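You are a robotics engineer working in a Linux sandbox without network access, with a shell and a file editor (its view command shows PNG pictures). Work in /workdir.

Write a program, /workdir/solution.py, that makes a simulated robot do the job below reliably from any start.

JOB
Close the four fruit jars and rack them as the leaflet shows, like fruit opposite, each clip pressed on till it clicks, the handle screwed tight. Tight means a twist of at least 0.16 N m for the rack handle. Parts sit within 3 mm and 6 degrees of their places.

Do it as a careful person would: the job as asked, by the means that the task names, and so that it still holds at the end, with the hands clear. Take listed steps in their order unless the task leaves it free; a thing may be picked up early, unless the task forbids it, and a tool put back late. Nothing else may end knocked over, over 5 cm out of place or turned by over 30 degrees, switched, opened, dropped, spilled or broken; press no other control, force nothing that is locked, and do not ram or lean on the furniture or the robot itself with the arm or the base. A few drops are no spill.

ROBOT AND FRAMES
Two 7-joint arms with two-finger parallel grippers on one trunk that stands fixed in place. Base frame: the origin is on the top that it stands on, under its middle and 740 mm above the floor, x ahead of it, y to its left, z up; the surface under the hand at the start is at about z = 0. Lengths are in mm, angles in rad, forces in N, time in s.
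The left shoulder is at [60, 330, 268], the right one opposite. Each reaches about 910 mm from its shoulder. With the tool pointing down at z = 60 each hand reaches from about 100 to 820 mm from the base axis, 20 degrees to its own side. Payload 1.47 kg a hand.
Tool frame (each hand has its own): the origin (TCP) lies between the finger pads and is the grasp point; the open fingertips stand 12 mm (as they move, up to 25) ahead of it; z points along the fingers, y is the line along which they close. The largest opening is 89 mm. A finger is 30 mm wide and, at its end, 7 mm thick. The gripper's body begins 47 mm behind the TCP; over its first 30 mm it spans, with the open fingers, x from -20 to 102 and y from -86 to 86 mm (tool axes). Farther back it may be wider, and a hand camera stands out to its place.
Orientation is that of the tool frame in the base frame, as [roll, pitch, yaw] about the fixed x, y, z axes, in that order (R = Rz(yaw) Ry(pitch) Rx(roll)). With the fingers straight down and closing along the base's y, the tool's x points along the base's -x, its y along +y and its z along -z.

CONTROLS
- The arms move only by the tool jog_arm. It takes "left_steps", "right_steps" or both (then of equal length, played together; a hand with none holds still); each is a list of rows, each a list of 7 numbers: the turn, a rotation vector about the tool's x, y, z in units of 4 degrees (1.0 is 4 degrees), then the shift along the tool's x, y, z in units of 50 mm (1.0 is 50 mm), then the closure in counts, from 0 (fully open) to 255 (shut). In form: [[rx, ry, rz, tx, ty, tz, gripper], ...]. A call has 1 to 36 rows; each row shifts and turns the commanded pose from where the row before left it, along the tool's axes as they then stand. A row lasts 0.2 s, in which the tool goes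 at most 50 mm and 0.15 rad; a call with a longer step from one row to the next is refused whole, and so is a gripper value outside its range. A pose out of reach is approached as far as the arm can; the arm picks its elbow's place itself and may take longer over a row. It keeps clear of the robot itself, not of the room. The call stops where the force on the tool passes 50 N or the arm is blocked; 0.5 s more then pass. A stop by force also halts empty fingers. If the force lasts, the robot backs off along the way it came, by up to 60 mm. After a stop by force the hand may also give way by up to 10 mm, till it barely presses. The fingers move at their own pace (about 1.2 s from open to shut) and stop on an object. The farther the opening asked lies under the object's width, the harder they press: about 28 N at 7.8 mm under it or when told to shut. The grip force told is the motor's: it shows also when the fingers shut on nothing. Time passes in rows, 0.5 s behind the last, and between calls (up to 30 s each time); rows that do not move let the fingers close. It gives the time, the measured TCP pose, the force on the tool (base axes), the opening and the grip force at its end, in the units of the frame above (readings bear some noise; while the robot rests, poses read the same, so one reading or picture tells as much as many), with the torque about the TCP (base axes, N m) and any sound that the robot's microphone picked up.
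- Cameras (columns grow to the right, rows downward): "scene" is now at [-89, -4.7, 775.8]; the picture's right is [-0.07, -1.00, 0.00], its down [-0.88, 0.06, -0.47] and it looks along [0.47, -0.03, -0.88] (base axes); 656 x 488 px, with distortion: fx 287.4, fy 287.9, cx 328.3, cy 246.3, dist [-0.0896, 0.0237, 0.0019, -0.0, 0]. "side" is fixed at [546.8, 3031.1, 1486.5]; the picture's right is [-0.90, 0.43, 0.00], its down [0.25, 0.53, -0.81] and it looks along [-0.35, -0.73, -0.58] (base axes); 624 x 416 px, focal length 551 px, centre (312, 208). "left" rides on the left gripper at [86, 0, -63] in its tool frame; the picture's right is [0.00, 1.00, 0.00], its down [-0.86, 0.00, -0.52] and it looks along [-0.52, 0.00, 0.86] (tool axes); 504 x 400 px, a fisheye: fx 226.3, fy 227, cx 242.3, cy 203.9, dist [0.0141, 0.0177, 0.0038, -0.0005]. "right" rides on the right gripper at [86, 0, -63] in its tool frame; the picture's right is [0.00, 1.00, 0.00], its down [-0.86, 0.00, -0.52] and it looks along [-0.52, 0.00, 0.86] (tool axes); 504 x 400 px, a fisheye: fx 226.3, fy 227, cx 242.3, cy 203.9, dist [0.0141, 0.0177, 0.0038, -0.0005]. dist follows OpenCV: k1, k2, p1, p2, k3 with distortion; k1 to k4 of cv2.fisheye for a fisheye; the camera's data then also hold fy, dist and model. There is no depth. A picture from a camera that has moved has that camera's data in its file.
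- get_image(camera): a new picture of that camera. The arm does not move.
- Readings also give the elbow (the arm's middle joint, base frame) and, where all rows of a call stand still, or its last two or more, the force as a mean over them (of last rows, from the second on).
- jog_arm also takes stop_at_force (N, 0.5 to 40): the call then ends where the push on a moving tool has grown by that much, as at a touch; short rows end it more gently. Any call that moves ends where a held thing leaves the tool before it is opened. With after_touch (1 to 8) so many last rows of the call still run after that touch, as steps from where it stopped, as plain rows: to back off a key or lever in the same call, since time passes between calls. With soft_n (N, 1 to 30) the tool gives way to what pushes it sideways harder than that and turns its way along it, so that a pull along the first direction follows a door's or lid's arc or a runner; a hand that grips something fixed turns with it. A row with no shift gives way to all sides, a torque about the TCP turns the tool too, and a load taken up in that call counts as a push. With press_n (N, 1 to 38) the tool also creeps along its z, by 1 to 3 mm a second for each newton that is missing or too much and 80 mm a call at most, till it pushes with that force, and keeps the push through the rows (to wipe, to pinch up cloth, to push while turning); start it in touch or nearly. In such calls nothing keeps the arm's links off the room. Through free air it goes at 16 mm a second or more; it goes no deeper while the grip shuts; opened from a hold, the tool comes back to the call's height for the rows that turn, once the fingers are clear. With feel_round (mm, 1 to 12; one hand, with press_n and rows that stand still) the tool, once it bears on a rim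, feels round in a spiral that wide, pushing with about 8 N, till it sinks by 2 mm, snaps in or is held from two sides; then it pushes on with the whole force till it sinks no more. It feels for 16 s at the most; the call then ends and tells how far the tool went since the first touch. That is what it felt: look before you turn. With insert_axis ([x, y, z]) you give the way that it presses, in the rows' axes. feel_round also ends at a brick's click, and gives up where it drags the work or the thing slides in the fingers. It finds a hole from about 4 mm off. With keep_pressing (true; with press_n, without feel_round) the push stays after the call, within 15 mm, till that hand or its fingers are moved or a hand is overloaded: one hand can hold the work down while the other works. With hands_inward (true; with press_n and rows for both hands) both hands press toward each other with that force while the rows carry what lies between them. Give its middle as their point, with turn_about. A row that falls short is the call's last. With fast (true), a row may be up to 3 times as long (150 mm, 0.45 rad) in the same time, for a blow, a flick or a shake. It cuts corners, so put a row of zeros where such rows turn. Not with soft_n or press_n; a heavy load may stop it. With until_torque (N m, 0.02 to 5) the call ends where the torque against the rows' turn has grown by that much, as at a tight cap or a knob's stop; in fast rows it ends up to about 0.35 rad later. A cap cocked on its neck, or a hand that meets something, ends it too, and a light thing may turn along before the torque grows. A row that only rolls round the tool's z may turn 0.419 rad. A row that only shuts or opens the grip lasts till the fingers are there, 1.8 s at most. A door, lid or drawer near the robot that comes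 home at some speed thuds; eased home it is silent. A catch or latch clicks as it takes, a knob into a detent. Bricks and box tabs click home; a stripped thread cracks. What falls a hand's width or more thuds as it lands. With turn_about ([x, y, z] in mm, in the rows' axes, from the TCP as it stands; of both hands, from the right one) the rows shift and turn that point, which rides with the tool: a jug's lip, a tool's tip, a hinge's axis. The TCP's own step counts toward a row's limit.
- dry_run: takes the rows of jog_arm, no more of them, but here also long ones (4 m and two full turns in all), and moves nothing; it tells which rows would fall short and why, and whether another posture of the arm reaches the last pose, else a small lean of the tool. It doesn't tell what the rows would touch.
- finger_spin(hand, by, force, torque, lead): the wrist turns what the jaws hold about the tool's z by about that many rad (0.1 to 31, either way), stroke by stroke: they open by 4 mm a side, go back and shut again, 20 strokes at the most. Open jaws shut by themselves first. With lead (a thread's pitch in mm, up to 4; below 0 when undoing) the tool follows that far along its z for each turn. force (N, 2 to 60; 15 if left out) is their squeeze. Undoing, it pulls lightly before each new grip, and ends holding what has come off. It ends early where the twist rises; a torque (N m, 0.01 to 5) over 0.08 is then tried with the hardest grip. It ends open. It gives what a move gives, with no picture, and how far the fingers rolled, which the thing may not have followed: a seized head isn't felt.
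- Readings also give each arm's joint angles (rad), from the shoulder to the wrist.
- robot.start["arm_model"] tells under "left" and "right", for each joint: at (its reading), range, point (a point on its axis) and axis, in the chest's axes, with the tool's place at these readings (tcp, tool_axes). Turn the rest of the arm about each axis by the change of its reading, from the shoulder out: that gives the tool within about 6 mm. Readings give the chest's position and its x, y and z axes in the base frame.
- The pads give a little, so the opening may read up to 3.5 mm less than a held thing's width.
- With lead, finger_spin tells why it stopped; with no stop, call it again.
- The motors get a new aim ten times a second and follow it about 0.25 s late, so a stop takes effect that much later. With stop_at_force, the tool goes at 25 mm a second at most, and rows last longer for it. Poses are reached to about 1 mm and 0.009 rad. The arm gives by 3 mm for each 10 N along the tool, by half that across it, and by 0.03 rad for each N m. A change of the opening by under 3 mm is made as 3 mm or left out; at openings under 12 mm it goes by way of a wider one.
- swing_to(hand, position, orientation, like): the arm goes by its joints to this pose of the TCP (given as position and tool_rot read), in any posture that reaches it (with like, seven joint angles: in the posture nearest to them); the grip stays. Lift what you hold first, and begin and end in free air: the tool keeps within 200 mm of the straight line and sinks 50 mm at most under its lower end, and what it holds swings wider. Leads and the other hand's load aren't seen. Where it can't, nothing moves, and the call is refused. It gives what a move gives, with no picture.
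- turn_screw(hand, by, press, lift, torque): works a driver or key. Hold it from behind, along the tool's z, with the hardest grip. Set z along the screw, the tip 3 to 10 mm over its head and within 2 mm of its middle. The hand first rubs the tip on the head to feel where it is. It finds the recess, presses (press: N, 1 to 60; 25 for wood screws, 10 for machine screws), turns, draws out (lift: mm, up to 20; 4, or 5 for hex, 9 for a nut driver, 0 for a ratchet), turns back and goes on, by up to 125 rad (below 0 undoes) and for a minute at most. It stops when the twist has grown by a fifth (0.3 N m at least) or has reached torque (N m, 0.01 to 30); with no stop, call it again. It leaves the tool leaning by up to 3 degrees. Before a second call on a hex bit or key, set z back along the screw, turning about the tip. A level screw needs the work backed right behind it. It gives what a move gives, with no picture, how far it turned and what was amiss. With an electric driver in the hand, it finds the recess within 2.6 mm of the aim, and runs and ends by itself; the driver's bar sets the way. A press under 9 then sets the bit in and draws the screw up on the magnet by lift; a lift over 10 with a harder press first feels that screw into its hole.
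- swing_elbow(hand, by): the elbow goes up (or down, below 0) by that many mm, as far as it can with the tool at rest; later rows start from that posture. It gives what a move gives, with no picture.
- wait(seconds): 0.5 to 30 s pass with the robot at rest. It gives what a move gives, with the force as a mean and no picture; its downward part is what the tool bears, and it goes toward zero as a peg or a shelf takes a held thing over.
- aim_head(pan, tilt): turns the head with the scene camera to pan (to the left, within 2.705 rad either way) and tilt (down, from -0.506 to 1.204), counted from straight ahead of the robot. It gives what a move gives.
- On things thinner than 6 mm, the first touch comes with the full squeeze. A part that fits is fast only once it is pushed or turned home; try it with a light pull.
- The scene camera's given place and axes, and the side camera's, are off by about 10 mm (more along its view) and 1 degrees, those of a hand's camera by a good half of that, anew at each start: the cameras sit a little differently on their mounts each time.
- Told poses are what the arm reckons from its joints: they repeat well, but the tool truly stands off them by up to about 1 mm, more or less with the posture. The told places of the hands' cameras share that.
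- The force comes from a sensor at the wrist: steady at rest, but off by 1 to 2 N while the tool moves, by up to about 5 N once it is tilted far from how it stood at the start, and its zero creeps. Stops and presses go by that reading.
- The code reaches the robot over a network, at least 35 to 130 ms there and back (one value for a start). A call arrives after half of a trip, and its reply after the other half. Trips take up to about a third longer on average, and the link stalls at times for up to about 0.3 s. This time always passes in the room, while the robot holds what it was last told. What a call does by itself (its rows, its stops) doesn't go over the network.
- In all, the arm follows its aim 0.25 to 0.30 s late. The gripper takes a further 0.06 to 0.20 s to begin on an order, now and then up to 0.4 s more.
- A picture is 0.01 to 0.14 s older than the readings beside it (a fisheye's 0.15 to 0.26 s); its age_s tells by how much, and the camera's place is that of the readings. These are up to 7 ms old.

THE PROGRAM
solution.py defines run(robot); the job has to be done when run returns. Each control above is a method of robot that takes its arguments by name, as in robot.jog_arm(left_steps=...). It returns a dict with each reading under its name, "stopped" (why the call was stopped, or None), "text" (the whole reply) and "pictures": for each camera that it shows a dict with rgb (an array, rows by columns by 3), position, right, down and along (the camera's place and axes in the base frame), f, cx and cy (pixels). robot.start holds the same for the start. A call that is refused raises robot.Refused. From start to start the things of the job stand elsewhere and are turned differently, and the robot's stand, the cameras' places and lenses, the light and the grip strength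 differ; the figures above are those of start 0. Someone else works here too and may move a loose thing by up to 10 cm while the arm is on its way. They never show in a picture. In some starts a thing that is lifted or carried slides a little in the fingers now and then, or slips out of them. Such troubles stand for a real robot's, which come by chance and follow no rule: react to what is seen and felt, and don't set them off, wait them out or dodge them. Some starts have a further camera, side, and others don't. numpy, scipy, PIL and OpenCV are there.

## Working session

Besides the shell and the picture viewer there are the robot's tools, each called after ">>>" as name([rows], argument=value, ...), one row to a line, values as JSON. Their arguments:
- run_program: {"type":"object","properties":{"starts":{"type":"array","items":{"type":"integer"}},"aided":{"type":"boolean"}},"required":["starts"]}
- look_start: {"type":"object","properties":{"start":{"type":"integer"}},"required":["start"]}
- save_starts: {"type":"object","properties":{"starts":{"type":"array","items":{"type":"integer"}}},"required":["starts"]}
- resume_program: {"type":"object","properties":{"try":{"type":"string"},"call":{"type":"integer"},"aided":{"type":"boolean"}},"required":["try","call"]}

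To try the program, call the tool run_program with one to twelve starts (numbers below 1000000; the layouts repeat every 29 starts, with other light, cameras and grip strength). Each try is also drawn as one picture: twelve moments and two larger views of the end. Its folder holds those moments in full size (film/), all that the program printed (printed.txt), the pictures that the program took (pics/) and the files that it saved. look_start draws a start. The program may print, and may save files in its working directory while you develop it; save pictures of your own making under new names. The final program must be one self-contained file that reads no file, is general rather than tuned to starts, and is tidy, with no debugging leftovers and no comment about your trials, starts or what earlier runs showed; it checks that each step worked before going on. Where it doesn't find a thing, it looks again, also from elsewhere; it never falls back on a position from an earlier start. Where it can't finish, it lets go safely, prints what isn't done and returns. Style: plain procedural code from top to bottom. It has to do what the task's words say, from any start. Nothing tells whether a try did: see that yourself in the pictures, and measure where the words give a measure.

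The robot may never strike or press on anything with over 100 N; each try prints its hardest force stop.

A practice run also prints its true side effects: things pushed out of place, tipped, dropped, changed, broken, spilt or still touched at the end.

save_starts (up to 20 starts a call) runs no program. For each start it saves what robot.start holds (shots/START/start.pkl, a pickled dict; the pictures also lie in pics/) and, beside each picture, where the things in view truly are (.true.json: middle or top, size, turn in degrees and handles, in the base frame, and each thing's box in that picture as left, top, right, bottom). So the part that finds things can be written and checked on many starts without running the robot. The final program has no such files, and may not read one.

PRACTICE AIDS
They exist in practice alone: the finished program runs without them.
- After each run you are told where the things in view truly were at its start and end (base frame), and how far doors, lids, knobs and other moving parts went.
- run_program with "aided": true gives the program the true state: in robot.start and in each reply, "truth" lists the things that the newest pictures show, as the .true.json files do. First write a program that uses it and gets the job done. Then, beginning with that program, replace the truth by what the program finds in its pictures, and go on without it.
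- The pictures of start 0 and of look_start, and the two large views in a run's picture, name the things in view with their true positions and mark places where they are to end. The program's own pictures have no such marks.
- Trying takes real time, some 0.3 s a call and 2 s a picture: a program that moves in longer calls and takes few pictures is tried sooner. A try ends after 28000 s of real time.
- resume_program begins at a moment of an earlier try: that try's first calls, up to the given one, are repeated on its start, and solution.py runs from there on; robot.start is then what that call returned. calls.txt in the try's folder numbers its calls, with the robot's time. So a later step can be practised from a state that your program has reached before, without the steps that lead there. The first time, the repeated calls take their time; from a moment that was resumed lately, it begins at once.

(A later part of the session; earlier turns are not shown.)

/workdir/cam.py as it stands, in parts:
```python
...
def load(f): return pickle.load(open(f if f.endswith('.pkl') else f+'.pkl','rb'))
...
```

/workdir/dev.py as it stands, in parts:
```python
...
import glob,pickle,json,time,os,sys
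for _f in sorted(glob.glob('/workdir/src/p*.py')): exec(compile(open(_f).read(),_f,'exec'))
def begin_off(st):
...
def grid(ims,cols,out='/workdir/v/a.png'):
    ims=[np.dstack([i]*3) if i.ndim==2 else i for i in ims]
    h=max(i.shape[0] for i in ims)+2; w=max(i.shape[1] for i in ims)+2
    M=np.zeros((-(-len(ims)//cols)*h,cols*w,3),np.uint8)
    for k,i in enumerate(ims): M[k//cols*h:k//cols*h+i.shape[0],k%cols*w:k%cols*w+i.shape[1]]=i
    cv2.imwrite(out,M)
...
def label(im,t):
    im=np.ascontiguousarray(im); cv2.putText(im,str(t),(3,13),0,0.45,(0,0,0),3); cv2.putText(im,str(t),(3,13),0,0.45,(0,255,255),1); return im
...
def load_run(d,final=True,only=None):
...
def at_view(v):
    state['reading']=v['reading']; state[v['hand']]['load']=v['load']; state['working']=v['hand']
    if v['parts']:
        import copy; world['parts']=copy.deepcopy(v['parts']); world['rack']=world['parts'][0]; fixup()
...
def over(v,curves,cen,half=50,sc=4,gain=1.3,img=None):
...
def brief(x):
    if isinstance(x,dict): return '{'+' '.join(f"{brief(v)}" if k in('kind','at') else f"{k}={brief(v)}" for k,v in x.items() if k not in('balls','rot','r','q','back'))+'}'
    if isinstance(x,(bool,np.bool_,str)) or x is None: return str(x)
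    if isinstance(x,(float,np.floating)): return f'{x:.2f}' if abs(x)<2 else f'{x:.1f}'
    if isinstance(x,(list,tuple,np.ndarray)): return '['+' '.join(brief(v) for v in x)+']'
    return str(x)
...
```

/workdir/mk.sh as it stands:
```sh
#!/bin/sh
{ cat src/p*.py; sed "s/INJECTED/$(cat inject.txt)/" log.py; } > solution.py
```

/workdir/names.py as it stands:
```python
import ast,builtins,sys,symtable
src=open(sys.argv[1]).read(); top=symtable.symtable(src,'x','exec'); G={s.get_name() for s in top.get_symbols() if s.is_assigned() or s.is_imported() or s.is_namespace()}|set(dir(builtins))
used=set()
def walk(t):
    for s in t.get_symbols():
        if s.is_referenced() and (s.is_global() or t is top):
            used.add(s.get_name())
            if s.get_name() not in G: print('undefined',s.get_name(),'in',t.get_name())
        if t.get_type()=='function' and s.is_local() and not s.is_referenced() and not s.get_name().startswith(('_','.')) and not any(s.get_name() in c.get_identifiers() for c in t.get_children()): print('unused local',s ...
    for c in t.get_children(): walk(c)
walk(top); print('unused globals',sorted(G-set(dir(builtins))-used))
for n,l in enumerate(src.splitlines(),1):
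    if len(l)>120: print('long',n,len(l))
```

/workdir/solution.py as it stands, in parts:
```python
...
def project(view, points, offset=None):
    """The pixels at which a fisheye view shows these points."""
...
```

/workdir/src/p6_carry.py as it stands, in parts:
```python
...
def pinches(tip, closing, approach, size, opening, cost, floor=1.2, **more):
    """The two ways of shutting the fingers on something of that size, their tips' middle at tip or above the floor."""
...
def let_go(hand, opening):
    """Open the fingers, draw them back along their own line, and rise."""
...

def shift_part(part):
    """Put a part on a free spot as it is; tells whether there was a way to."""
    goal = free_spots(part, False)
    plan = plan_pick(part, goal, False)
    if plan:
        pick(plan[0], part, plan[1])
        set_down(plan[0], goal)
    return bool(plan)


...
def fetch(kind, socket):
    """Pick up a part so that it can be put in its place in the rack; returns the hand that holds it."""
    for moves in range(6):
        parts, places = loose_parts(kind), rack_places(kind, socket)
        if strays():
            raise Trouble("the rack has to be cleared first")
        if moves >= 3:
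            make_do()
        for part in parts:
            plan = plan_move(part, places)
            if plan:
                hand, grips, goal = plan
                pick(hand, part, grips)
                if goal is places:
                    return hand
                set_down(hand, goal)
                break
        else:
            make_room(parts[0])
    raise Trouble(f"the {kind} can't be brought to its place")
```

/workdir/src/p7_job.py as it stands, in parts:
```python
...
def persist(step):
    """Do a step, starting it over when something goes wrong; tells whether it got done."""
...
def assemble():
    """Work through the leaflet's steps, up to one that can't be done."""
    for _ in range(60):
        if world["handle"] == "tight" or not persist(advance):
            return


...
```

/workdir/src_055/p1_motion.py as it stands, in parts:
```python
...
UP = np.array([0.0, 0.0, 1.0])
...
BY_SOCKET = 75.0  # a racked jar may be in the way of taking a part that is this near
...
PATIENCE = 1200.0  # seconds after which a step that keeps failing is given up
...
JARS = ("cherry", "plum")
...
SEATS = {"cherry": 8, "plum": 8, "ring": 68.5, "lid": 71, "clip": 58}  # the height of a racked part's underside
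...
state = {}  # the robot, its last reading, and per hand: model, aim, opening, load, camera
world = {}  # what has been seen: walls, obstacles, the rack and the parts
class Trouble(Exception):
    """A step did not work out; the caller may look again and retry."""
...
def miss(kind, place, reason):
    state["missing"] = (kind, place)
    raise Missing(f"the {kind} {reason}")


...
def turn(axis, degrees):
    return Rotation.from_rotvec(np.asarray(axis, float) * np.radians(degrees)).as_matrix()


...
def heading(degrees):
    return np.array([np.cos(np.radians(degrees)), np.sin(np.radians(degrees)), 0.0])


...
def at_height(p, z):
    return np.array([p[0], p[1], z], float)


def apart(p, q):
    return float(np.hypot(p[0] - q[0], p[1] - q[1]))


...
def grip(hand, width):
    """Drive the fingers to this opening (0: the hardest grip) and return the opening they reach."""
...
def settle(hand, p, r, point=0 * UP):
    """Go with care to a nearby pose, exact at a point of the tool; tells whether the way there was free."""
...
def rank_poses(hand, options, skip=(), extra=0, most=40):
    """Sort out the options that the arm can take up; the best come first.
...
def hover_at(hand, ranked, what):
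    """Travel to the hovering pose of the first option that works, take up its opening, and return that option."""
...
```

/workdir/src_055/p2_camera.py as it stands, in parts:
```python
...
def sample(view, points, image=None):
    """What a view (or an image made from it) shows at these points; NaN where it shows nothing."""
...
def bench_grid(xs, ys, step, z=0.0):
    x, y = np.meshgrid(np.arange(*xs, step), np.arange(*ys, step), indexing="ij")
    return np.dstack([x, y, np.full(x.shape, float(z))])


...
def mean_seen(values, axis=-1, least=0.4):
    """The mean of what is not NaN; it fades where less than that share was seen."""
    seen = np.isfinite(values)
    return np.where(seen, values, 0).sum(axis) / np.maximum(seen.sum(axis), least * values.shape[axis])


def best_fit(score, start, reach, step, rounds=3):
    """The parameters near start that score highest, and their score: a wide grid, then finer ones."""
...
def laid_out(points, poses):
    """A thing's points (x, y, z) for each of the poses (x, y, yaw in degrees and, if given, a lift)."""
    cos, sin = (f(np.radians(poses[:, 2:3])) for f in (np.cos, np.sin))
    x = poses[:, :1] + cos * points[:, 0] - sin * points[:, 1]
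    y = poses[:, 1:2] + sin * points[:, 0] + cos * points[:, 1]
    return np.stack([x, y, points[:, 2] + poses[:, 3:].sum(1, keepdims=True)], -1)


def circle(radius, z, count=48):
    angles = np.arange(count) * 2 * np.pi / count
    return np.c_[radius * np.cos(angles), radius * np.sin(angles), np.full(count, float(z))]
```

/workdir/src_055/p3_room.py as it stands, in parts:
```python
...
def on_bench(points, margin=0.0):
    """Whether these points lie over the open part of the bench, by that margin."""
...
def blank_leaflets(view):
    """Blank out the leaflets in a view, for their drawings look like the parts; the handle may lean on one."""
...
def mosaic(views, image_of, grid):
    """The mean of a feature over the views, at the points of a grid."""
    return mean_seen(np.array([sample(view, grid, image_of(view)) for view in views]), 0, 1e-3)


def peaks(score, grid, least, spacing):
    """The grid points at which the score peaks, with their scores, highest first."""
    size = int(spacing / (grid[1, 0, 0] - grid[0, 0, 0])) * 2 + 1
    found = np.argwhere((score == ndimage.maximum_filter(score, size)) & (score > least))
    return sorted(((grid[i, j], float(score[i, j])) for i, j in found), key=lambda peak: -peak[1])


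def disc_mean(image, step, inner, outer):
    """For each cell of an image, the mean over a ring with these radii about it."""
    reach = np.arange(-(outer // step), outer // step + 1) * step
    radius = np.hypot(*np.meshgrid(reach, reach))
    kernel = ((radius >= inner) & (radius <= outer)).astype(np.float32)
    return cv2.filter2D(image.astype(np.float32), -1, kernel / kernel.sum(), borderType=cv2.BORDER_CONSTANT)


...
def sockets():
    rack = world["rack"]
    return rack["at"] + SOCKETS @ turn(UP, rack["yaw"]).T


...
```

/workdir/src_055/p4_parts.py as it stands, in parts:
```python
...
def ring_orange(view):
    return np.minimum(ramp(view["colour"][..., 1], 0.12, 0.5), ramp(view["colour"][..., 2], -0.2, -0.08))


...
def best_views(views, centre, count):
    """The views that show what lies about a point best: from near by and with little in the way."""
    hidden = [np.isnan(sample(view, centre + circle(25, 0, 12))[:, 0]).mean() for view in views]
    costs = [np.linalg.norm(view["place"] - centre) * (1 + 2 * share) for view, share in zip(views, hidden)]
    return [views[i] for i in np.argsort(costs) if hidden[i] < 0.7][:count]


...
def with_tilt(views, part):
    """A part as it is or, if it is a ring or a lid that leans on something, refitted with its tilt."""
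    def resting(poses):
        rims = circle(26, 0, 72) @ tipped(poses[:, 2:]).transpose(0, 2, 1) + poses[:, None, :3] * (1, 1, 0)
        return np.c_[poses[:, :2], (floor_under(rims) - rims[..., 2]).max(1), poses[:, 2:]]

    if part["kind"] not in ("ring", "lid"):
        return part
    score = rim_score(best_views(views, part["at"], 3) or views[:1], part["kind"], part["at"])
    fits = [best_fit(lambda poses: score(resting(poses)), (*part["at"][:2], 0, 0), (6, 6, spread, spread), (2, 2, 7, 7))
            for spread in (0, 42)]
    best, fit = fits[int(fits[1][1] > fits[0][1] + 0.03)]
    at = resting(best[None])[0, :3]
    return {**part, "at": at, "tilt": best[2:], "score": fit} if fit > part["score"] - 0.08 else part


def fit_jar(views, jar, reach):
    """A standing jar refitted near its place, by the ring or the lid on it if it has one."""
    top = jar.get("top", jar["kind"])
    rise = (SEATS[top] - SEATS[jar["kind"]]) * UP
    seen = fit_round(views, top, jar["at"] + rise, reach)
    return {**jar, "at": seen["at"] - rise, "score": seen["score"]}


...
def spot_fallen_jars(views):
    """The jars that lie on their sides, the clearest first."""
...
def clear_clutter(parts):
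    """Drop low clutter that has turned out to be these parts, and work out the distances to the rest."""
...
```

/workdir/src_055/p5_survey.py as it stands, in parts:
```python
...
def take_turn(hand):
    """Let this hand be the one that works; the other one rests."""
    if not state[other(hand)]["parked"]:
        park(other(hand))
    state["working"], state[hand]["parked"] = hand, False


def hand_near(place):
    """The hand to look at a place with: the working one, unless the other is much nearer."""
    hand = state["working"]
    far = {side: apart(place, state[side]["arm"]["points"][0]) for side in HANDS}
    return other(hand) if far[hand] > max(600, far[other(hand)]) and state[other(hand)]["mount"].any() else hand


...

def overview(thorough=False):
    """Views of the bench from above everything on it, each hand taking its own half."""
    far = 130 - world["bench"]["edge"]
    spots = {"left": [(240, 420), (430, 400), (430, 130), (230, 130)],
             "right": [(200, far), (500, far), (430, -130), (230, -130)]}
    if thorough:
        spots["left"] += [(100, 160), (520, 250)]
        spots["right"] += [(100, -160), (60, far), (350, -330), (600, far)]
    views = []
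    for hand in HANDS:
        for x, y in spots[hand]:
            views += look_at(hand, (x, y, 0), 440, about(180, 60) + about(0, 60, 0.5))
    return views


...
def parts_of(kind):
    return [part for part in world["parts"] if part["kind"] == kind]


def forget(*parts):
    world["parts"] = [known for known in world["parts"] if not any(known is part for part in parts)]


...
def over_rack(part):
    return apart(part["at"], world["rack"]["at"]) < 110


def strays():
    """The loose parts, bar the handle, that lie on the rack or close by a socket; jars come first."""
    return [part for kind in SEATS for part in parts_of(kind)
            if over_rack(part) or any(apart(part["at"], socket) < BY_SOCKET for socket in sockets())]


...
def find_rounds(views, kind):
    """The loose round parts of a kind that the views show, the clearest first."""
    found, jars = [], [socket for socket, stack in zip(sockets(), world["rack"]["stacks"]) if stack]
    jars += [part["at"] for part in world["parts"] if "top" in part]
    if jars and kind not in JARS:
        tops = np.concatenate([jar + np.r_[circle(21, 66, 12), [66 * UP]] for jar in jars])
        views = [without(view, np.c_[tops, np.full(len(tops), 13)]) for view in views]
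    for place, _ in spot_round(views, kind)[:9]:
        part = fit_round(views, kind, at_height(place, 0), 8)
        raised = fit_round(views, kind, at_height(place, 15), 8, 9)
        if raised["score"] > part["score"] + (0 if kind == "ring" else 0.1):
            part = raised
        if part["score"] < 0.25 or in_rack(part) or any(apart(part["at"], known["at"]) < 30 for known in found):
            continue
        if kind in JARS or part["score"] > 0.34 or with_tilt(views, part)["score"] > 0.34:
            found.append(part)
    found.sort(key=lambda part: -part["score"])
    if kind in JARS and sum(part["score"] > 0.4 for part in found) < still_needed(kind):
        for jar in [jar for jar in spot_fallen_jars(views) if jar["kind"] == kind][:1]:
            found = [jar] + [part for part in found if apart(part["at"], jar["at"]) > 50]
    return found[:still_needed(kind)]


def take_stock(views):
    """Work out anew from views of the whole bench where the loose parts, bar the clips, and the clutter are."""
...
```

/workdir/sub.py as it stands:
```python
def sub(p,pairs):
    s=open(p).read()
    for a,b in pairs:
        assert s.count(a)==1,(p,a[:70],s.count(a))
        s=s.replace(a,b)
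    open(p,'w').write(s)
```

```bash
cd /workdir && cat src/p*.py > solution.py && awk '/== ck7 /,/== ck9 /' runs/057_start283/trace.txt | cut -c1-200 | head -24; awk '/== ck12 /,/== ck14 /' runs/057_start283/trace.txt | cut -c1-200 | grep -v '~' | head -30; grep -c "== ck" runs/057_start283/trace.txt; grep "see_again" runs/057_start283/trace.txt | grep ring | tail -3 | cut -c1-200; grep -n PATIENCE src/p1_motion.py
python - <<'E'
exec(open('dev.py').read())
V=load_run('057_start283',only=lambda n,e: 48<=n<75)
c=np.array([300.,139,28]); ims=[]
for v in V:
    d=np.linalg.norm(v['place']-c); u=project(v,c)
    if d<480 and 40<u[0]<460 and 30<u[1]<330: ims.append(label(over(v,[],c,45,3),f"{v['n']} {d:.0f} {v['tag'][-22:]}"))
grid(ims[:15],5)
pickle.dump(0,open('/tmp/x','wb'))
E
```

```text
== ck7 395.2 advance [2, 1, 1, 1]
395 v48 plan_pick (ring True (left {size: 10.4 opening: 22 cost: 1.58} tilt 0)) [0.5s]
416 v49 see_again ({ring [215.7 -267.1 12.7] tilt: [0.0 0.0] s0.7} -> {ring [216.9 -267.6 15.2] tilt: [0.0 0.0] s0.77}) [0.1s]
428 v49 pick ({ring size: 10.4 opening: 22 [0.0 23.2 24.5]} 10.8) [0.4s]
432 v50 see_rack (True {rack [418.4 -64.4 0.0] yaw: 6.4}) [0.3s]
439 v50 touch_down ([370.2 -25.0 77.0] high 0.48) [0.0s]
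443 v51 lies_on_jar (ring True [-0.8 -1.9 0.0]) [0.0s]
== ck8 443.0 advance [2, 2, 1, 1]
443 v51 plan_pick (ring True (left {size: 10.4 opening: 22 cost: 1.63} tilt 0)) [0.5s]
448 v52 see_again ({ring [324.3 -334.1 14.3] tilt: [0.0 0.0] s0.77} -> {ring [324.8 -334.1 15.7] tilt: [0.0 0.0] s0.73}) [0.1s]
460 v52 pick ({ring size: 10.4 opening: 22 [-0.0 -23.2 24.5]} 10.4) [0.3s]
463 RETRY the ring has slipped out of the fingers
481 v55 search_near ([380.3 -114.7 162.9] [{ring [237.0 -355.0 15.2] tilt: [0.0 0.0] s0.74} {ring [335.5 -189.7 4.6] tilt: [-7.7 6.3] s0.83}]) [4.7s]
513 v56 lies_on_jar (lid np.False_ [-0.8 -0.9 0.0]) [0.0s]
513 v56 lies_on_jar (ring True [0.8 0.5 0.0]) [0.0s]
513 v56 inspect (0 [cherry ring]) [0.8s]
== ck9 512.7 advance [2, 2, 1, 1]
== ck12 592.0 advance [2, 2, 1, 1]
592 v59 plan_pick (ring False (left {size: 10.4 opening: 22 cost: 2.43} tilt 10)) [1.2s]
598 v60 see_again ({ring [335.5 -189.7 4.6] tilt: [-7.7 6.3] s0.83} -> {ring [335.6 -189.4 4.6] tilt: [-7.7 6.3] s0.86}) [0.0s]
608 v60 pick ({ring size: 10.4 opening: 22 [-0.0 23.2 24.5]} 10.8) [0.2s]
620 v60 touch_down ([260.0 60.0 0.0] high 0.68) [0.0s]
624 v60 plan_pick (ring True (left {size: 10.4 opening: 22 cost: 1.45} tilt 0)) [0.6s]
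625 v61 see_again ({ring [260.4 59.8 0.0] yaw: 0.21} -> {ring [259.4 60.0 0.0] tilt: [0.0 0.0] s0.93}) [0.1s]
637 v61 pick ({ring size: 10.4 opening: 22 [-0.0 23.2 24.5]} 10.8) [0.3s]
640 v62 see_rack (True {rack [418.2 -64.3 0.0] yaw: 5.9}) [0.4s]
646 touch_down TROUBLE the ring has slipped out of the fingers
646 RETRY the ring has slipped out of the fingers
666 v65 search_near ([378.3 -113.0 81.3] [{ring [237.0 -355.0 15.2] tilt: [0.0 0.0] s0.74}]) [1.4s]
695 v66 lies_on_jar (lid np.False_ [-1.7 -0.8 0.0]) [0.0s]
695 v66 lies_on_jar (ring True [0.2 0.2 0.0]) [0.0s]
695 v66 inspect (1 [plum ring]) [0.8s]
== ck13 695.3 advance [2, 2, 1, 1]
723 v67 lies_on_jar (lid np.False_ [-2.2 -0.6 0.0]) [0.0s]
723 v67 lies_on_jar (ring True [0.1 -1.6 0.0]) [0.0s]
723 v67 inspect (0 [cherry ring]) [0.8s]
== ck14 722.6 advance [2, 2, 1, 1]
64
9287 v1338 see_again ({ring [284.8 156.5 9.7] tilt: [19.0 11.0] s0.81} -> None) [0.0s]
9638 v1392 see_again ({ring [282.1 158.7 9.7] tilt: [18.8 11.4] s0.83} -> None) [0.0s]
9825 v1421 see_again ({ring [282.1 158.0 8.5] tilt: [15.6 10.8] s0.88} -> None) [0.0s]
33:PATIENCE = 1200.0  # seconds after which a step that keeps failing is given up
```

View /workdir/v/a.png

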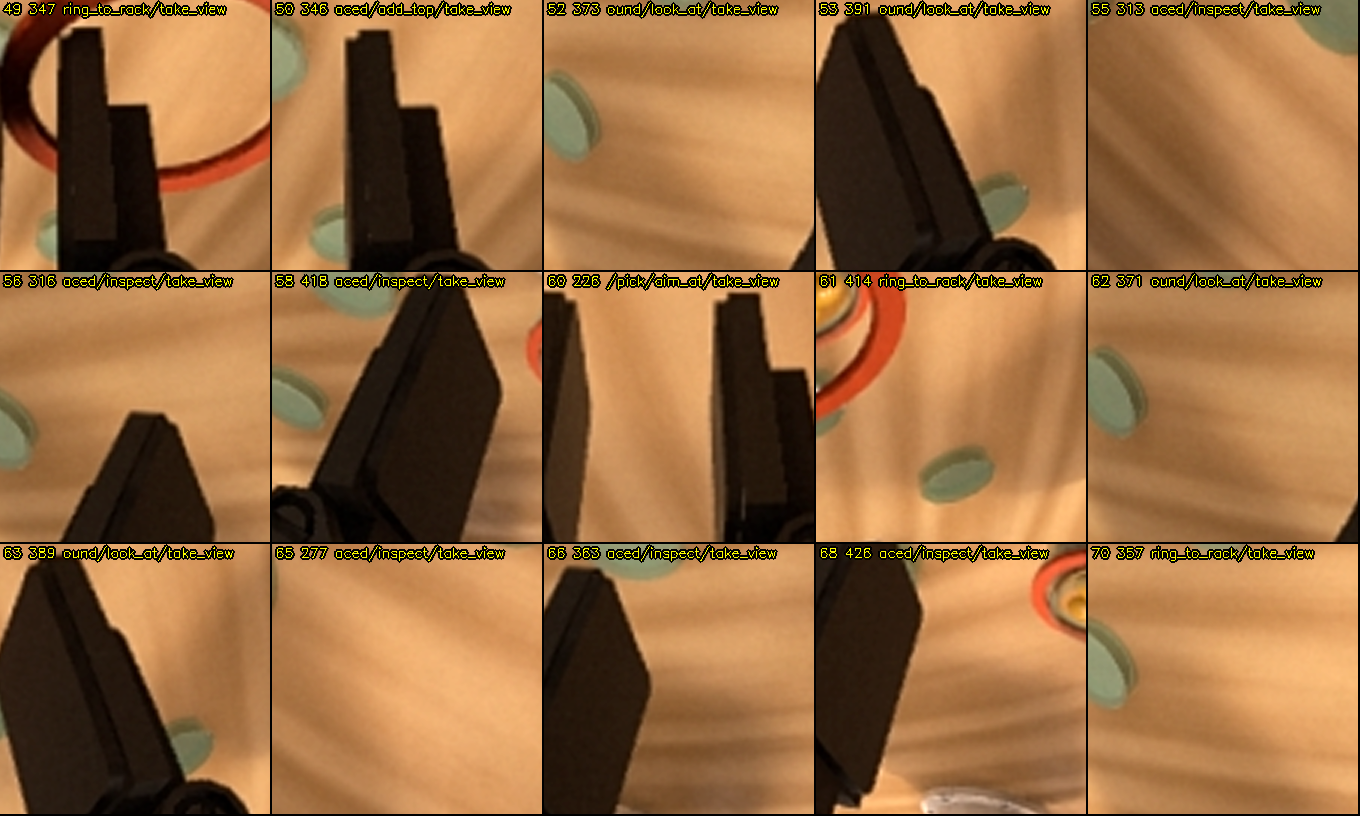

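```bash
cd /workdir && awk '/== ck14 /,/== ck24 /' runs/057_start283/trace.txt | grep -v '~' | grep -v "lies_on\|see_rack\|plan_pick\|take_stock" | cut -c1-170 | head -48
python - <<'E'
exec(open('dev.py').read())
V=load_run('057_start283',only=lambda n,e: 1390<=n<1440)
c=np.array([300.,139,28]); ims=[]; keep=[]
for v in V:
    d=np.linalg.norm(v['place']-c); u=project(v,c)
    if d<520 and 40<u[0]<460 and 30<u[1]<330: ims.append(label(over(v,[],c,45,2.4),f"{v['n']} {d:.0f} {v['tag'][-42:-18]}"))
grid(ims[:12],6)
pickle.dump(dict(V=V,state={k:x for k,x in state.items()},world=dict(world)),open('/tmp/r283.pkl','wb'))
print([(v['n'],v['tag'].split('/')[1:3]) for v in V][::3])
E
```

```text
== ck14 722.6 advance [2, 2, 1, 1]
749 v68 inspect (2 [cherry]) [0.9s]
== ck15 748.7 advance [2, 2, 1, 1]
773 v69 inspect (3 [plum]) [0.7s]
== ck16 772.6 advance [2, 2, 1, 1]
777 v70 see_again ({ring [237.0 -355.0 15.2] tilt: [0.0 0.0] s0.74} -> {ring [237.6 -355.9 15.4] tilt: [0.0 0.0] s0.7}) [0.1s]
788 v70 pick ({ring size: 10.4 opening: 22 [0.0 23.2 24.5]} 10.4) [0.2s]
796 v71 touch_down ([378.3 -113.7 77.0] high 0.68) [0.1s]
== ck17 800.0 advance [2, 2, 2, 1]
924 RETRY no ring is to be seen
951 v95 see_again ({cherry [455.8 -16.9 8.0] top: ring} -> {cherry [457.5 -15.7 8.0] top: ring s0.68}) [0.0s]
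962 v95 pick ({cherry size: 56.8 opening: 76 [-0.5 -0.1 56.7]} 57.6) [0.5s]
975 v95 touch_down ([260.0 60.0 0.0] high -0.1) [0.1s]
== ck18 978.9 advance [0, 0, 0, 0]
983 v96 see_again ({cherry [376.5 -112.8 8.0] top: ring} -> {cherry [378.5 -114.2 8.0] top: ring s0.68}) [0.0s]
994 v96 pick ({cherry size: 56.8 opening: 76 [0.0 -0.1 56.6]} 57.2) [0.2s]
1010 v96 touch_down ([180.0 180.0 0.0] high -0.2) [0.1s]
== ck19 1013.6 advance [0, 0, 0, 0]
1018 v97 see_again ({plum [368.2 -25.2 8.0] top: ring} -> {plum [370.6 -25.7 8.0] top: ring s0.63}) [0.0s]
1032 v97 pick ({plum size: 56.8 opening: 76 [-0.8 -0.8 57.3]} 58.0) [0.2s]
1044 v97 touch_down ([280.0 160.0 0.0] high 0.4) [0.1s]
== ck20 1048.0 advance [0, 0, 0, 0]
1052 v98 see_again ({plum [464.1 -104.5 8.0] top: plum} -> {plum [466.5 -102.9 8.0] top: plum s0.3}) [0.0s]
1065 v98 pick ({plum size: 56.8 opening: 76 [-0.3 -0.5 55.8]} 57.2) [0.2s]
1076 v98 touch_down ([400.0 240.0 0.0] high 0.1) [0.0s]
== ck21 1080.0 advance [0, 0, 0, 0]
1098 v101 search_near ([416.2 -64.8 0.0] [{ring [288.3 152.3 22.0] tilt: [44.9 36.2] s0.51}]) [3.5s]
== ck22 1098.1 advance [0, 0, 0, 0]
1107 v102 see_again ({cherry [180.2 179.6 0.0] yaw: -29.91 top: ring} -> {cherry [178.8 179.9 0.0] yaw: -29.91 top: ring s0.71}) [0.0s]
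1120 v102 pick ({cherry size: 56.8 opening: 76 [-0.1 -0.3 56.6]} 57.6) [0.3s]
1135 v103 touch_down ([455.7 -15.6 8.0] high 10.9) [0.1s]
1141 v103 touch_down ([462.7 -15.5 8.0] high 14.13) [0.1s]
1148 v103 touch_down ([457.3 -15.6 8.0] high 0.4) [0.1s]
== ck23 1152.0 advance [1, 0, 0, 0]
1178 v105 inspect (0 [cherry ring]) [0.8s]
== ck24 1177.9 advance [2, 0, 0, 0]
[(1390, ['search_near', 'look_round']), (1393, ['search_near', 'look_round']), (1396, ['add_top', 'fetch']), (1399, ['add_top', 'fetch']), (1402, ['add_top', 'fetch']), (1405, ['add_top', 'fetch']), (1408, ['add_top', 'fetch']), (1411, ['add_top', 'fetch']), (1414, ['add_top', 'fetch']), (1417, ['search_near', 'look_round']), (1420, ['add_top', 'fetch']), (1423, ['search_near', 'look_round']), (1426, ['add_top', 'fetch']), (1429, ['add_top', 'fetch']), (1432, ['add_top', 'fetch']), (1435, ['add_top', 'fetch']), (1438, ['add_top', 'fetch'])]
```

View /workdir/v/a.png

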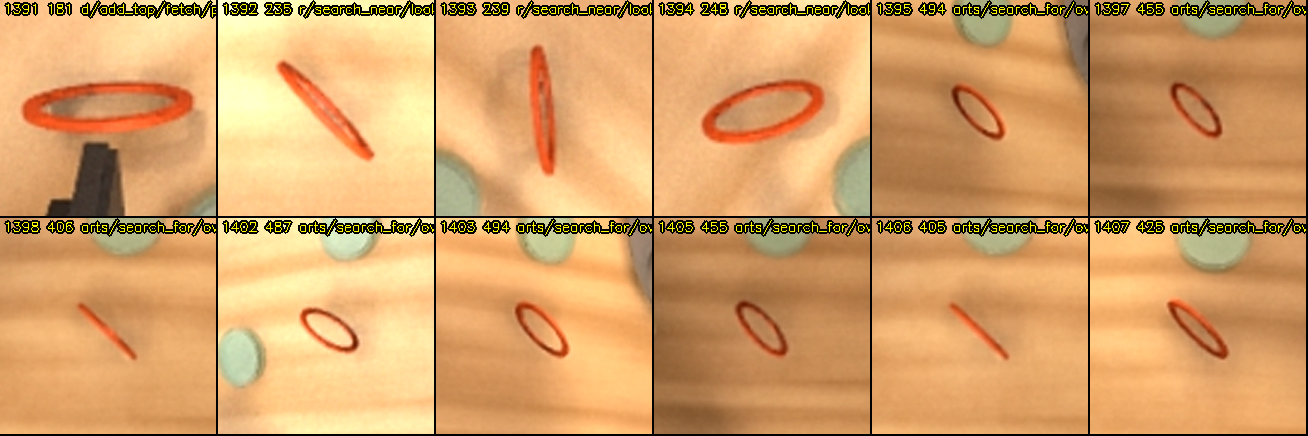

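```bash
cd /workdir && sed -n '/^def mosaic/,/^def greyness/p' src/p3_room.py && sed -n '/^def best_fit/,/^def [a-z_]*(.*):$/p' src/p2_camera.py | head -24; grep -n "def laid_out" -A6 src/p*.py | cut -d- -f3-; grep -n "def posts_of" -A22 src/p*.py | cut -d- -f3- ; python - <<'E'
import sys; sys.path.insert(0,'/workdir')
from sub import sub
sub('/workdir/src/p4_parts.py',[
('''    if part["kind"] not in ("ring", "lid"):
        return part
    score = rim_score''','''    if part["kind"] not in ("ring", "lid") or on_rim(part):
        return part
    score = rim_score'''),
('''def fit_jar(views, jar, reach):
''','''def on_rim(part):
    return part["kind"] == "ring" and part.get("way") == "on its rim"


def fit_upright_ring(views, place):
    """A ring that stands on its rim near a place, as a part with a score; its yaw is the way that it faces."""
    views = best_views(views, at_height(place, 29), 4)
    wall, beyond = (circle(radius, 0, 24)[:, ::-1] + 29 * UP for radius in (26, 38))
    images = [(view, ring_orange(view)) for view in views]

    def score(poses):
        seen = lambda view, points, image: mean_seen(sample(view, laid_out(points, poses), image))
        fits = [seen(view, wall, orange) - 0.5 * seen(view, beyond, orange) for view, orange in images]
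        return np.mean(np.sort(fits, 0)[:-1], 0)

    best, fit = best_fit(score, at_height(place, 0), (4, 4, 90), (2, 2, 5)) if len(views) > 1 else (place, 0)
    return {"kind": "ring", "at": at_height(best, 0), "yaw": best[2], "way": "on its rim", "score": fit}


def spot_upright_rings(views):
    """The rings that stand on their rims, where their colour shows both on the bench and a ring's width above."""
    grid = bench_grid((-60, 760), (-850, 700), 3, 3)
    orange = np.minimum(*(disc_mean(mosaic(views, ring_orange, grid + rise * UP), 3, 0, 4) for rise in (0, 52)))
    rings = [fit_upright_ring(views, place) for place, _ in peaks(orange * on_bench(grid), grid, 0.15, 30)[:8]]
    return [ring for ring in rings if ring["score"] > 0.45]


def fit_jar(views, jar, reach):
''')])
sub('/workdir/src/p5_survey.py',[
('''    """The loose parts, bar the handle, that lie on the rack or close by a socket; jars come first."""
    return [part for kind in SEATS for part in parts_of(kind)
            if over_rack(part) or any(apart(part["at"], socket) < BY_SOCKET for socket in sockets())]
''','''    """The loose parts, bar the handle, that lie on the rack or close by a socket, or stand on a rim; jars first."""
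    return [part for kind in SEATS for part in parts_of(kind)
            if over_rack(part) or on_rim(part) or any(apart(part["at"], socket) < BY_SOCKET for socket in sockets())]
'''),
('''            found = [jar] + [part for part in found if apart(part["at"], jar["at"]) > 50]
''','''            found = [jar] + [part for part in found if apart(part["at"], jar["at"]) > 50]
    for ring in spot_upright_rings(views) if kind == "ring" else []:
        found = [ring] + [part for part in found if apart(part["at"], ring["at"]) > 50]
''')])
sub('/workdir/src/p6_carry.py',[
('''def shift_part(part):
    """Put a part on a free spot as it is; tells whether there was a way to."""
''','''def topple(ring):
    """Lay flat a ring that stands on its rim, by drawing its top aside between the fingers; it is then looked for."""
    hand, facing = hand_near(ring["at"]), heading(ring["yaw"])
    take_turn(hand)
    forget(ring)
    options = [option for aside in (-18, 18) for tilt in (0, -20, 20, -40, 40)
               for option in pinches(ring["at"] + aside * facing + 42 * UP, facing, turn(facing, tilt) @ -UP, 14, 80,
                                     abs(tilt) / 15)]
    option = hover_at(hand, rank_poses(hand, options), "the ring")
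    state["retreat"] = option["p"] + option["back"]
    if settle(hand, option["p"], option["r"]):
        grip(hand, 14)
    let_go(hand, 80)
    miss("ring", ring["at"], "stood on its rim")


def shift_part(part):
    """Put a part on a free spot as it is; tells whether there was a way to."""
    if on_rim(part):
        topple(part)
'''),
('''            raise Trouble("the rack has to be cleared first")''','''            raise Trouble("a stray part has to be seen to first")''')])
sub('/workdir/src/p7_job.py',[
('''    """Work through the leaflet's steps, up to one that can't be done."""
    for _ in range(60):
        if world["handle"] == "tight" or not persist(advance):
            return
''','''    """Work through the leaflet's steps, until one can't be done or the rack has long stopped filling."""
    most, since = 0, state["reading"]["time"]
    for _ in range(60):
        if world["handle"] == "tight" or state["reading"]["time"] > since + 1.5 * PATIENCE or not persist(advance):
            return
        racked = sum(len(stack) for stack in world["rack"]["stacks"])
        if racked > most:
            most, since = racked, state["reading"]["time"]
''')])
E
cat > t_rim.py <<'E'
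exec(open('dev.py').read())
import itertools
D=pickle.load(open('/tmp/r283.pkl','rb')); state.update(D['state']); world.update(D['world']); V=D['V']
G=[list(g) for k,g in itertools.groupby(V,key=lambda v:v['tag'])]
for g in G:
    if len(g)<2: continue
    for h in ([g] if len(g)<12 else [g[:8],g[8:]]):
        t=time.time(); r=spot_upright_rings([blank_leaflets(v) for v in h]); print(h[0]['n'],len(h),brief(r),f'{time.time()-t:.1f}s')
E
python t_rim.py
```

```text
def mosaic(views, image_of, grid):
    """The mean of a feature over the views, at the points of a grid."""
    return mean_seen(np.array([sample(view, grid, image_of(view)) for view in views]), 0, 1e-3)


def peaks(score, grid, least, spacing):
    """The grid points at which the score peaks, with their scores, highest first."""
    size = int(spacing / (grid[1, 0, 0] - grid[0, 0, 0])) * 2 + 1
    found = np.argwhere((score == ndimage.maximum_filter(score, size)) & (score > least))
    return sorted(((grid[i, j], float(score[i, j])) for i, j in found), key=lambda peak: -peak[1])


def disc_mean(image, step, inner, outer):
    """For each cell of an image, the mean over a ring with these radii about it."""
    reach = np.arange(-(outer // step), outer // step + 1) * step
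    radius = np.hypot(*np.meshgrid(reach, reach))
    kernel = ((radius >= inner) & (radius <= outer)).astype(np.float32)
    return cv2.filter2D(image.astype(np.float32), -1, kernel / kernel.sum(), borderType=cv2.BORDER_CONSTANT)


# ---------------------------------------------------------------- the rack

def greyness(view):
def best_fit(score, start, reach, step, rounds=3):
    """The parameters near start that score highest, and their score: a wide grid, then finer ones."""
    best, reach, step = np.array(start, float), np.array(reach, float), np.array(step, float)
    for _ in range(rounds + 1):
        ranges = [np.arange(-(a // b), a // b + 1) * b for a, b in zip(reach, step)]
        tries = best + np.stack(np.meshgrid(*ranges, indexing="ij"), -1).reshape(-1, len(best))
        scores = np.concatenate([score(part) for part in np.array_split(tries, len(tries) // 1500 + 1)])
        best = tries[scores.argmax()]
        reach, step = np.where(reach > 0, step * 0.81, 0), step * 0.4
    return best, float(scores.max())


def laid_out(points, poses):
src/p2_camera.py:161:def laid_out(points, poses):
    """A thing's points (x, y, z) for each of the poses (x, y, yaw in degrees and, if given, a lift)."""
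    cos, sin = (f(np.radians(poses[:, 2:3])) for f in (np.cos, np.sin))
    x = poses[:, :1] + cos * points[:, 0] - sin * points[:, 1]
    y = poses[:, 1:2] + sin * points[:, 0] + cos * points[:, 1]
    return np.stack([x, y, points[:, 2] + poses[:, 3:].sum(1, keepdims=True)], -1)

src/p4_parts.py:403:def posts_of(part):
    """Upright cylinders (x, y, radius, top) that hold a part."""
    kind, (x, y, z) = part["kind"], part["at"]
    if kind == "rack":
        return [(x, y, 97, 4), (x, y, 10, 15), (x, y, 5, STUD_TOP)] + [
            (*socket[:2], 29, SEATS[stack[-1]] + HEIGHTS[stack[-1]])
            for socket, stack in zip(sockets(), part["stacks"]) if stack]
    if kind == "board":
        return [(*(part["at"] + 96 * heading(part["yaw"] - 90))[:2], 5, 22)]
    if kind == "clip":
        points = np.concatenate([points[::2] for points, _ in CLIP_EDGES[part["way"]]])
        return [(px, py, 2.5, top) for px, py, top in points @ turn(UP, part["yaw"]).T + part["at"]]
    if kind == "handle":
        bar = [(part["at"] + k * part["axis"], 10) for k in range(-21, 22, 7)]
        stem = [(part["at"] + k * part["stem"], 6 if k < 120 else 12) for k in range(14, 130, 7)]
        return [(p[0], p[1], radius, p[2] + radius) for p, radius in bar + stem]
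    if kind in JARS and not part.get("standing", True):
        middles = np.array([(along, side, 0) for along in (-45, -23, -1) for side in (-15, 15)])
        return [(px, py, 16, 58) for px, py, _ in part["at"] + middles @ turn(UP, part["yaw"]).T]
    height = 57 if part.get("way") == "lying" else HEIGHTS[kind] + np.hypot(*part.get("tilt", (0, 0))) / 2
    return [(x, y, 29, z + height + 8 * ("top" in part))]


1392 3 [{ring [298.2 137.5 0.00] yaw=-45.0 way=on its rim score=0.83}] 0.3s
1395 8 [{ring [297.2 140.2 0.00] yaw=-45.3 way=on its rim score=0.59}] 0.7s
1403 14 [{ring [298.0 139.7 0.00] yaw=-44.7 way=on its rim score=0.77}] 0.9s
1417 3 [] 0.3s
1421 3 [{ring [298.4 137.5 0.00] yaw=-44.2 way=on its rim score=0.85}] 0.3s
1424 8 [{ring [298.1 139.0 0.00] yaw=-45.0 way=on its rim score=0.54}] 0.5s
1432 8 [{ring [297.4 140.5 0.00] yaw=-45.2 way=on its rim score=0.67}] 0.5s
```

```bash
cd /workdir && cat > t_rim2.py <<'E'
exec(open('dev.py').read().replace("glob.glob('/workdir/src/p*.py')","glob.glob('/workdir/src/p*.py')"))
import itertools
d=sys.argv[1]
V=load_run(d,only=lambda n,e: 'overview' in e['tag'] or 'search_near' in e['tag'])
G=[list(g) for k,g in itertools.groupby(V,key=lambda v:v['tag'])]
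out=[]
for g in G[:8]:
    if len(g)<2: continue
    vs=[blank_leaflets(v) for v in g[:14]]
    grid_=bench_grid((-60, 760), (-850, 700), 3, 3)
    orange = np.minimum(*(disc_mean(mosaic(vs, ring_orange, grid_ + rise * UP), 3, 0, 4) for rise in (0, 52)))
    r=[fit_upright_ring(vs, p) for p,_ in peaks(orange*on_bench(grid_),grid_,0.15,30)[:8]]
    out.append(f"{len(r)}:{max([x['score'] for x in r]+[0]):.2f}")
print(d,' '.join(out))
E
nproc; ls -d runs/057_* runs/051_* runs/048_* | grep -v 283 | xargs -n1 basename | timeout 280 xargs -P4 -n1 python t_rim2.py 2>&1 | cut -c1-150
cat > t_rim3.py <<'E'
exec(open('dev.py').read())
D=pickle.load(open('/tmp/r283.pkl','rb')); state.update(D['state']); world.update(D['world']); V=D['V']
g=[v for v in V if 1395<=v['n']<1403]; at_view(g[-1]); clear_clutter([])
take_stock(g); print(brief(parts_of('ring')), [brief(p) for p in strays()])
ring=parts_of('ring')[0]
def hover_at(hand,ranked,what): print(hand,len(ranked),[brief({k:o[k] for k in('p','cost')}) for o in ranked[:3]]); raise SystemExit
take_turn=lambda h:None
shift_part(ring)
E
python t_rim3.py
```

```text
2
048_start166 8:0.37 0:0.00
048_start164 8:0.36
048_start165 8:0.43 4:0.34
048_start167 8:0.36 4:0.29 7:0.33
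048_start178 8:0.40
048_start183 8:0.36 1:0.11
048_start168 8:0.46 8:0.43
048_start184 8:0.45 3:0.00
048_start181 8:0.35 6:0.50
048_start187 8:0.35
048_start216 8:0.41 3:0.17
048_start189 8:0.37 4:0.09
051_start232 8:0.39 4:0.44
051_start233 8:0.37 0:0.00
051_start234 8:0.46 6:0.02
051_start237 8:0.43 8:0.43
051_start235 8:0.39 5:0.71
051_start238 8:0.38 5:0.66
051_start240 8:0.37 7:0.21
051_start244 8:0.45 8:0.60
051_start243 8:0.36 8:0.83
051_start249 8:0.36
051_start248 8:0.35
051_start246 8:0.33 0:0.00 4:0.28 2:0.00
057_start268 8:0.33
057_start276 7:0.39 3:0.49
057_start274 8:0.32 0:0.00
057_start275 8:0.32 6:0.51
057_start277 8:0.37 3:0.00
057_start278 8:0.39
057_start279 8:0.35
057_start280 8:0.47 1:0.02
057_start281 8:0.43
057_start282 8:0.44 1:0.06
057_start284 8:0.41 8:0.48
[{ring [297.2 140.2 0.00] yaw=-45.3 way=on its rim score=0.59}] ['{ring [297.2 140.2 0.00] yaw=-45.3 way=on its rim score=0.59}']
right 5 ['{p=[298.6 116.3 60.9] cost=5.4}', '{p=[298.6 116.3 60.9] cost=6.2}', '{p=[298.6 116.3 60.9] cost=6.3}']
```

```bash
cd /workdir && python - <<'E'
import sys; sys.path.insert(0,'/workdir')
from sub import sub
sub('/workdir/src/p4_parts.py',[
('''def spot_upright_rings(views):
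    """The rings that stand on their rims, where their colour shows both on the bench and a ring's width above."""
''','''def spot_upright_rings(views, flat):
    """The rings on their rims, clear of the flat ones: their colour shows on the bench and a ring's width above it."""
'''),
('''    rings = [fit_upright_ring(views, place) for place, _ in peaks(orange * on_bench(grid), grid, 0.15, 30)[:8]]
    return [ring for ring in rings if ring["score"] > 0.45]
''','''    alike = flat + [part for part in world["parts"] if part["kind"] in ("rack", "ring", *JARS)]
    places = [place for place, _ in peaks(orange * on_bench(grid), grid, 0.15, 30)
              if all(apart(place, part["at"]) > (130 if part["kind"] == "rack" else 60) for part in alike)]
    return [ring for ring in (fit_upright_ring(views, place) for place in places[:8]) if ring["score"] > 0.55]
''')])
sub('/workdir/src/p5_survey.py',[
('''    if kind in JARS and sum(part["score"] > 0.4 for part in found) < still_needed(kind):
        for jar in [jar for jar in spot_fallen_jars(views) if jar["kind"] == kind][:1]:
            found = [jar] + [part for part in found if apart(part["at"], jar["at"]) > 50]
    for ring in spot_upright_rings(views) if kind == "ring" else []:
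        found = [ring] + [part for part in found if apart(part["at"], ring["at"]) > 50]
''','''    clear = [part for part in found if part["score"] > 0.4]
    if kind != "lid" and len(clear) < still_needed(kind):
        tipped_over = spot_fallen_jars(views) if kind in JARS else spot_upright_rings(views, clear)
        for fallen in [part for part in tipped_over if part["kind"] == kind][:1]:
            found = [fallen] + [part for part in found if apart(part["at"], fallen["at"]) > 50]
''')])
E
cat > t_rim2.py <<'E'
exec(open('dev.py').read())
import itertools
d=sys.argv[1]
V=load_run(d,only=lambda n,e: ('overview' in e['tag'] and 'survey' not in e['tag']) or 'search_near' in e['tag']) if d!='x' else None
if d=='x':
    D=pickle.load(open('/tmp/r283.pkl','rb')); state.update(D['state']); world.update(D['world']); V=D['V']
G=[list(g) for k,g in itertools.groupby(V,key=lambda v:v['tag'])]
out=[]; S=[]
_f=fit_upright_ring
def fit_upright_ring(v,p):
    r=_f(v,p); S.append(r); return r
_s=still_needed
still_needed=lambda k: 9 if d!='x' else _s(k)
for g in G[:8]:
    if len(g)<2: continue
    at_view(g[-1]); S.clear()
    r=find_rounds([blank_leaflets(v) for v in g[:8]],'ring')
    out.append(f"{len(S)}:{max([x['score'] for x in S]+[0]):.2f}"+''.join(brief(p) for p in r if on_rim(p) or d=='x'))
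if out: print(d,('\n' if d=='x' else ' ').join(out))
E
(echo x; ls -d runs/057_* runs/051_* runs/048_* | grep -v 283 | xargs -n1 basename) | timeout 400 xargs -P2 -n1 python t_rim2.py 2>&1 | cut -c1-200; python t_rim3.py
```

```text
048_start165 2:0.34
048_start166 0:0.00
x 1:0.83{ring [298.2 137.5 0.00] yaw=-45.0 way=on its rim score=0.83}
5:0.59{ring [297.2 140.2 0.00] yaw=-45.3 way=on its rim score=0.59}
0:0.00{ring [289.2 149.7 22.2] tilt=[0.00 0.00] score=0.53}
1:0.85{ring [298.4 137.5 0.00] yaw=-44.2 way=on its rim score=0.85}
4:0.54
048_start167 0:0.00 5:0.33
048_start168 4:0.51
048_start183 0:0.00
048_start181 4:0.50
048_start184 0:0.00
048_start216 0:0.00
048_start189 0:0.00
051_start233 0:0.00
051_start232 3:0.44
051_start234 6:0.02
051_start235 1:0.19
051_start238 1:0.00
051_start237 8:0.43
051_start240 7:0.21
051_start243 8:0.33
051_start244 1:0.07
057_start274 0:0.00
057_start275 4:0.51
051_start246 0:0.00 4:0.28 4:0.00
057_start276 0:0.00
057_start277 3:0.00
057_start280 0:0.00
057_start282 0:0.00
057_start284 7:0.48
[{ring [297.2 140.2 0.00] yaw=-45.3 way=on its rim score=0.59}] ['{ring [297.2 140.2 0.00] yaw=-45.3 way=on its rim score=0.59}']
right 5 ['{p=[298.6 116.3 60.9] cost=5.4}', '{p=[298.6 116.3 60.9] cost=6.2}', '{p=[298.6 116.3 60.9] cost=6.3}']
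```

```bash
cd /workdir; grep "== ck" runs/057_start283/trace.txt | sed -n 23,36p; python names.py <(cat src/p*.py) | grep -v "^unused local"; awk 'length>120' src/p*.py; tail -3 log.py | cut -c1-300; for t in $(grep "== ck" runs/057_start283/trace.txt | sed -n 26,33p | cut -d' ' -f3); do grep " $t s" runs/057_start283/calls.txt | tail -1; done
```

```text
== ck22 1098.1 advance [0, 0, 0, 0]
== ck23 1152.0 advance [1, 0, 0, 0]
== ck24 1177.9 advance [2, 0, 0, 0]
== ck25 1281.8 advance [2, 1, 0, 0]
== ck26 1307.8 advance [2, 2, 0, 0]
== ck27 1354.9 advance [2, 2, 1, 0]
== ck28 1379.6 advance [2, 2, 2, 0]
== ck29 1417.9 advance [2, 2, 2, 1]
== ck30 1444.3 advance [2, 2, 2, 1]
== ck31 1629.8 advance [2, 2, 2, 1]
== ck32 1820.6 advance [2, 2, 2, 1]
== ck33 2011.6 advance [2, 2, 2, 1]
== ck34 2199.6 advance [2, 2, 2, 1]
== ck35 2388.1 advance [2, 2, 2, 1]
unused globals ['run']
    finally:
        print('real',round(_tm.time()-t),'cpu',round(_tm.process_time()),file=_OUT,flush=True)
        _pk.dump(dict(start={k:x for k,x in robot.start.items() if k!='pictures'},log=_LOG,calls=_CALLS,refused=_REF,ck=_CK,mounts={h:state[h]['mount'] for h in HANDS},arms={h:state[h]['arm'] for h in HANDS},wood={h:state[h].get('wood') for h in HANDS},world=world),open('log.pkl','wb'))
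846 1281.8 s get_image
862 1307.8 s get_image
898 1354.9 s jog_arm
914 1379.6 s jog_arm
941 1417.9 s get_image
957 1444.3 s get_image
1074 1629.8 s swing_to
1196 1820.6 s swing_to
```

```bash
cd /workdir && sed -n 955,959p runs/057_start283/calls.txt && printf '\n057_start283 30 1444.3' >> resume.txt && sed -i '/^$/d' resume.txt && cat resume.txt && sh mk.sh
```

```text
955 1443.1 s jog_arm
956 1444.3 s jog_arm
957 1444.3 s get_image
958 1447.7 s jog_arm
959 1449.5 s swing_to
051_start243 17 1126.2
048_start181 17 1432.6
048_start184 18 1247.0
057_start283 30 1444.3
```

>>> resume_program(try="057_start283", call=957)

```text
start 283: the program ran to its end; ended at 2392 s after 610 calls; force stops 0; side effects: none; picture: runs/058_start283/film.png
truly, at the start (base frame, mm): preserving rack middle [418.0, -64.0, 15.0], turned 6.0 degrees; cherry jar middle [195.0, 347.0, 35.0], turned -77.0 degrees; rubber ring middle [218.0, -268.0, 18.0], turned -77.0 degrees; glass lid middle [287.0, 265.0, 7.0], turned 31.0 degrees; yellow plum jar middle [129.0, 144.0, 35.0], turned -143.0 degrees; rubber ring middle [238.0, -355.0, 18.0], turned -77.0 degrees; glass lid middle [487.0, 320.0, 7.0], turned 174.0 degrees; cherry jar middle [295.0, 105.0, 35.0], turned -99.0 degrees; rubber ring middle [305.0, -247.0, 18.0], turned -77.0 degrees; glass lid middle [385.0, 126.0, 7.0], turned 112.0 degrees; yellow plum jar middle [210.0, 12.0, 35.0], turned 12.0 degrees; rubber ring middle [326.0, -334.0, 18.0], turned -77.0 degrees; glass lid middle [485.0, 110.0, 7.0], turned 174.0 degrees; spring clip middle [260.0, -111.0, 8.0], turned 4.0 degrees; spring clip middle [463.0, -464.0, 8.0], turned 90.0 degrees; spring clip middle [356.0, -495.0, 8.0], turned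 108.0 degrees
truly, at the end (base frame, mm): preserving rack middle [418.0, -63.0, 15.0], turned 5.0 degrees; cherry jar middle [379.0, -112.0, 43.0], turned 75.0 degrees; rubber ring middle [370.0, -24.0, 70.0], turned 36.0 degrees; glass lid middle [370.0, -25.0, 78.0], turned 46.0 degrees; yellow plum jar middle [370.0, -24.0, 43.0], turned -132.0 degrees; rubber ring middle [459.0, -15.0, 70.0], turned -165.0 degrees; glass lid middle [459.0, -15.0, 78.0], turned 149.0 degrees; cherry jar middle [459.0, -15.0, 43.0], turned 70.0 degrees; rubber ring middle [380.0, -112.0, 70.0], turned 14.0 degrees; glass lid middle [379.0, -113.0, 78.0], turned 154.0 degrees; yellow plum jar middle [465.0, -103.0, 43.0], turned -29.0 degrees; rubber ring middle [465.0, -103.0, 70.0], turned 64.0 degrees; glass lid middle [465.0, -104.0, 78.0], turned -170.0 degrees; spring clip middle [459.0, -15.0, 79.0], turned -85.0 degrees; spring clip middle [379.0, -112.0, 79.0], turned -84.0 degrees; spring clip middle [465.0, -103.0, 79.0], turned 95.0 degrees
Starting a step over: the ring isn't where it was.
Starting a step over: the ring stood on its rim.
Starting a step over: the clip doesn't let the fingers down.
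Starting a step over: the handle has slipped out of the fingers.
Starting a step over: the handle has slipped out of the fingers.
```

```bash
cd /workdir && cat src/p*.py > solution.py && python names.py solution.py | grep -v "^unused local"; python -m py_compile solution.py && cp solution.py sol_059.py && rm -rf src_059 && cp -r src src_059 && grep -n "open(\|pickle\|truth" solution.py; wc -l solution.py
```

```text
unused globals ['run']
2653 solution.py
```

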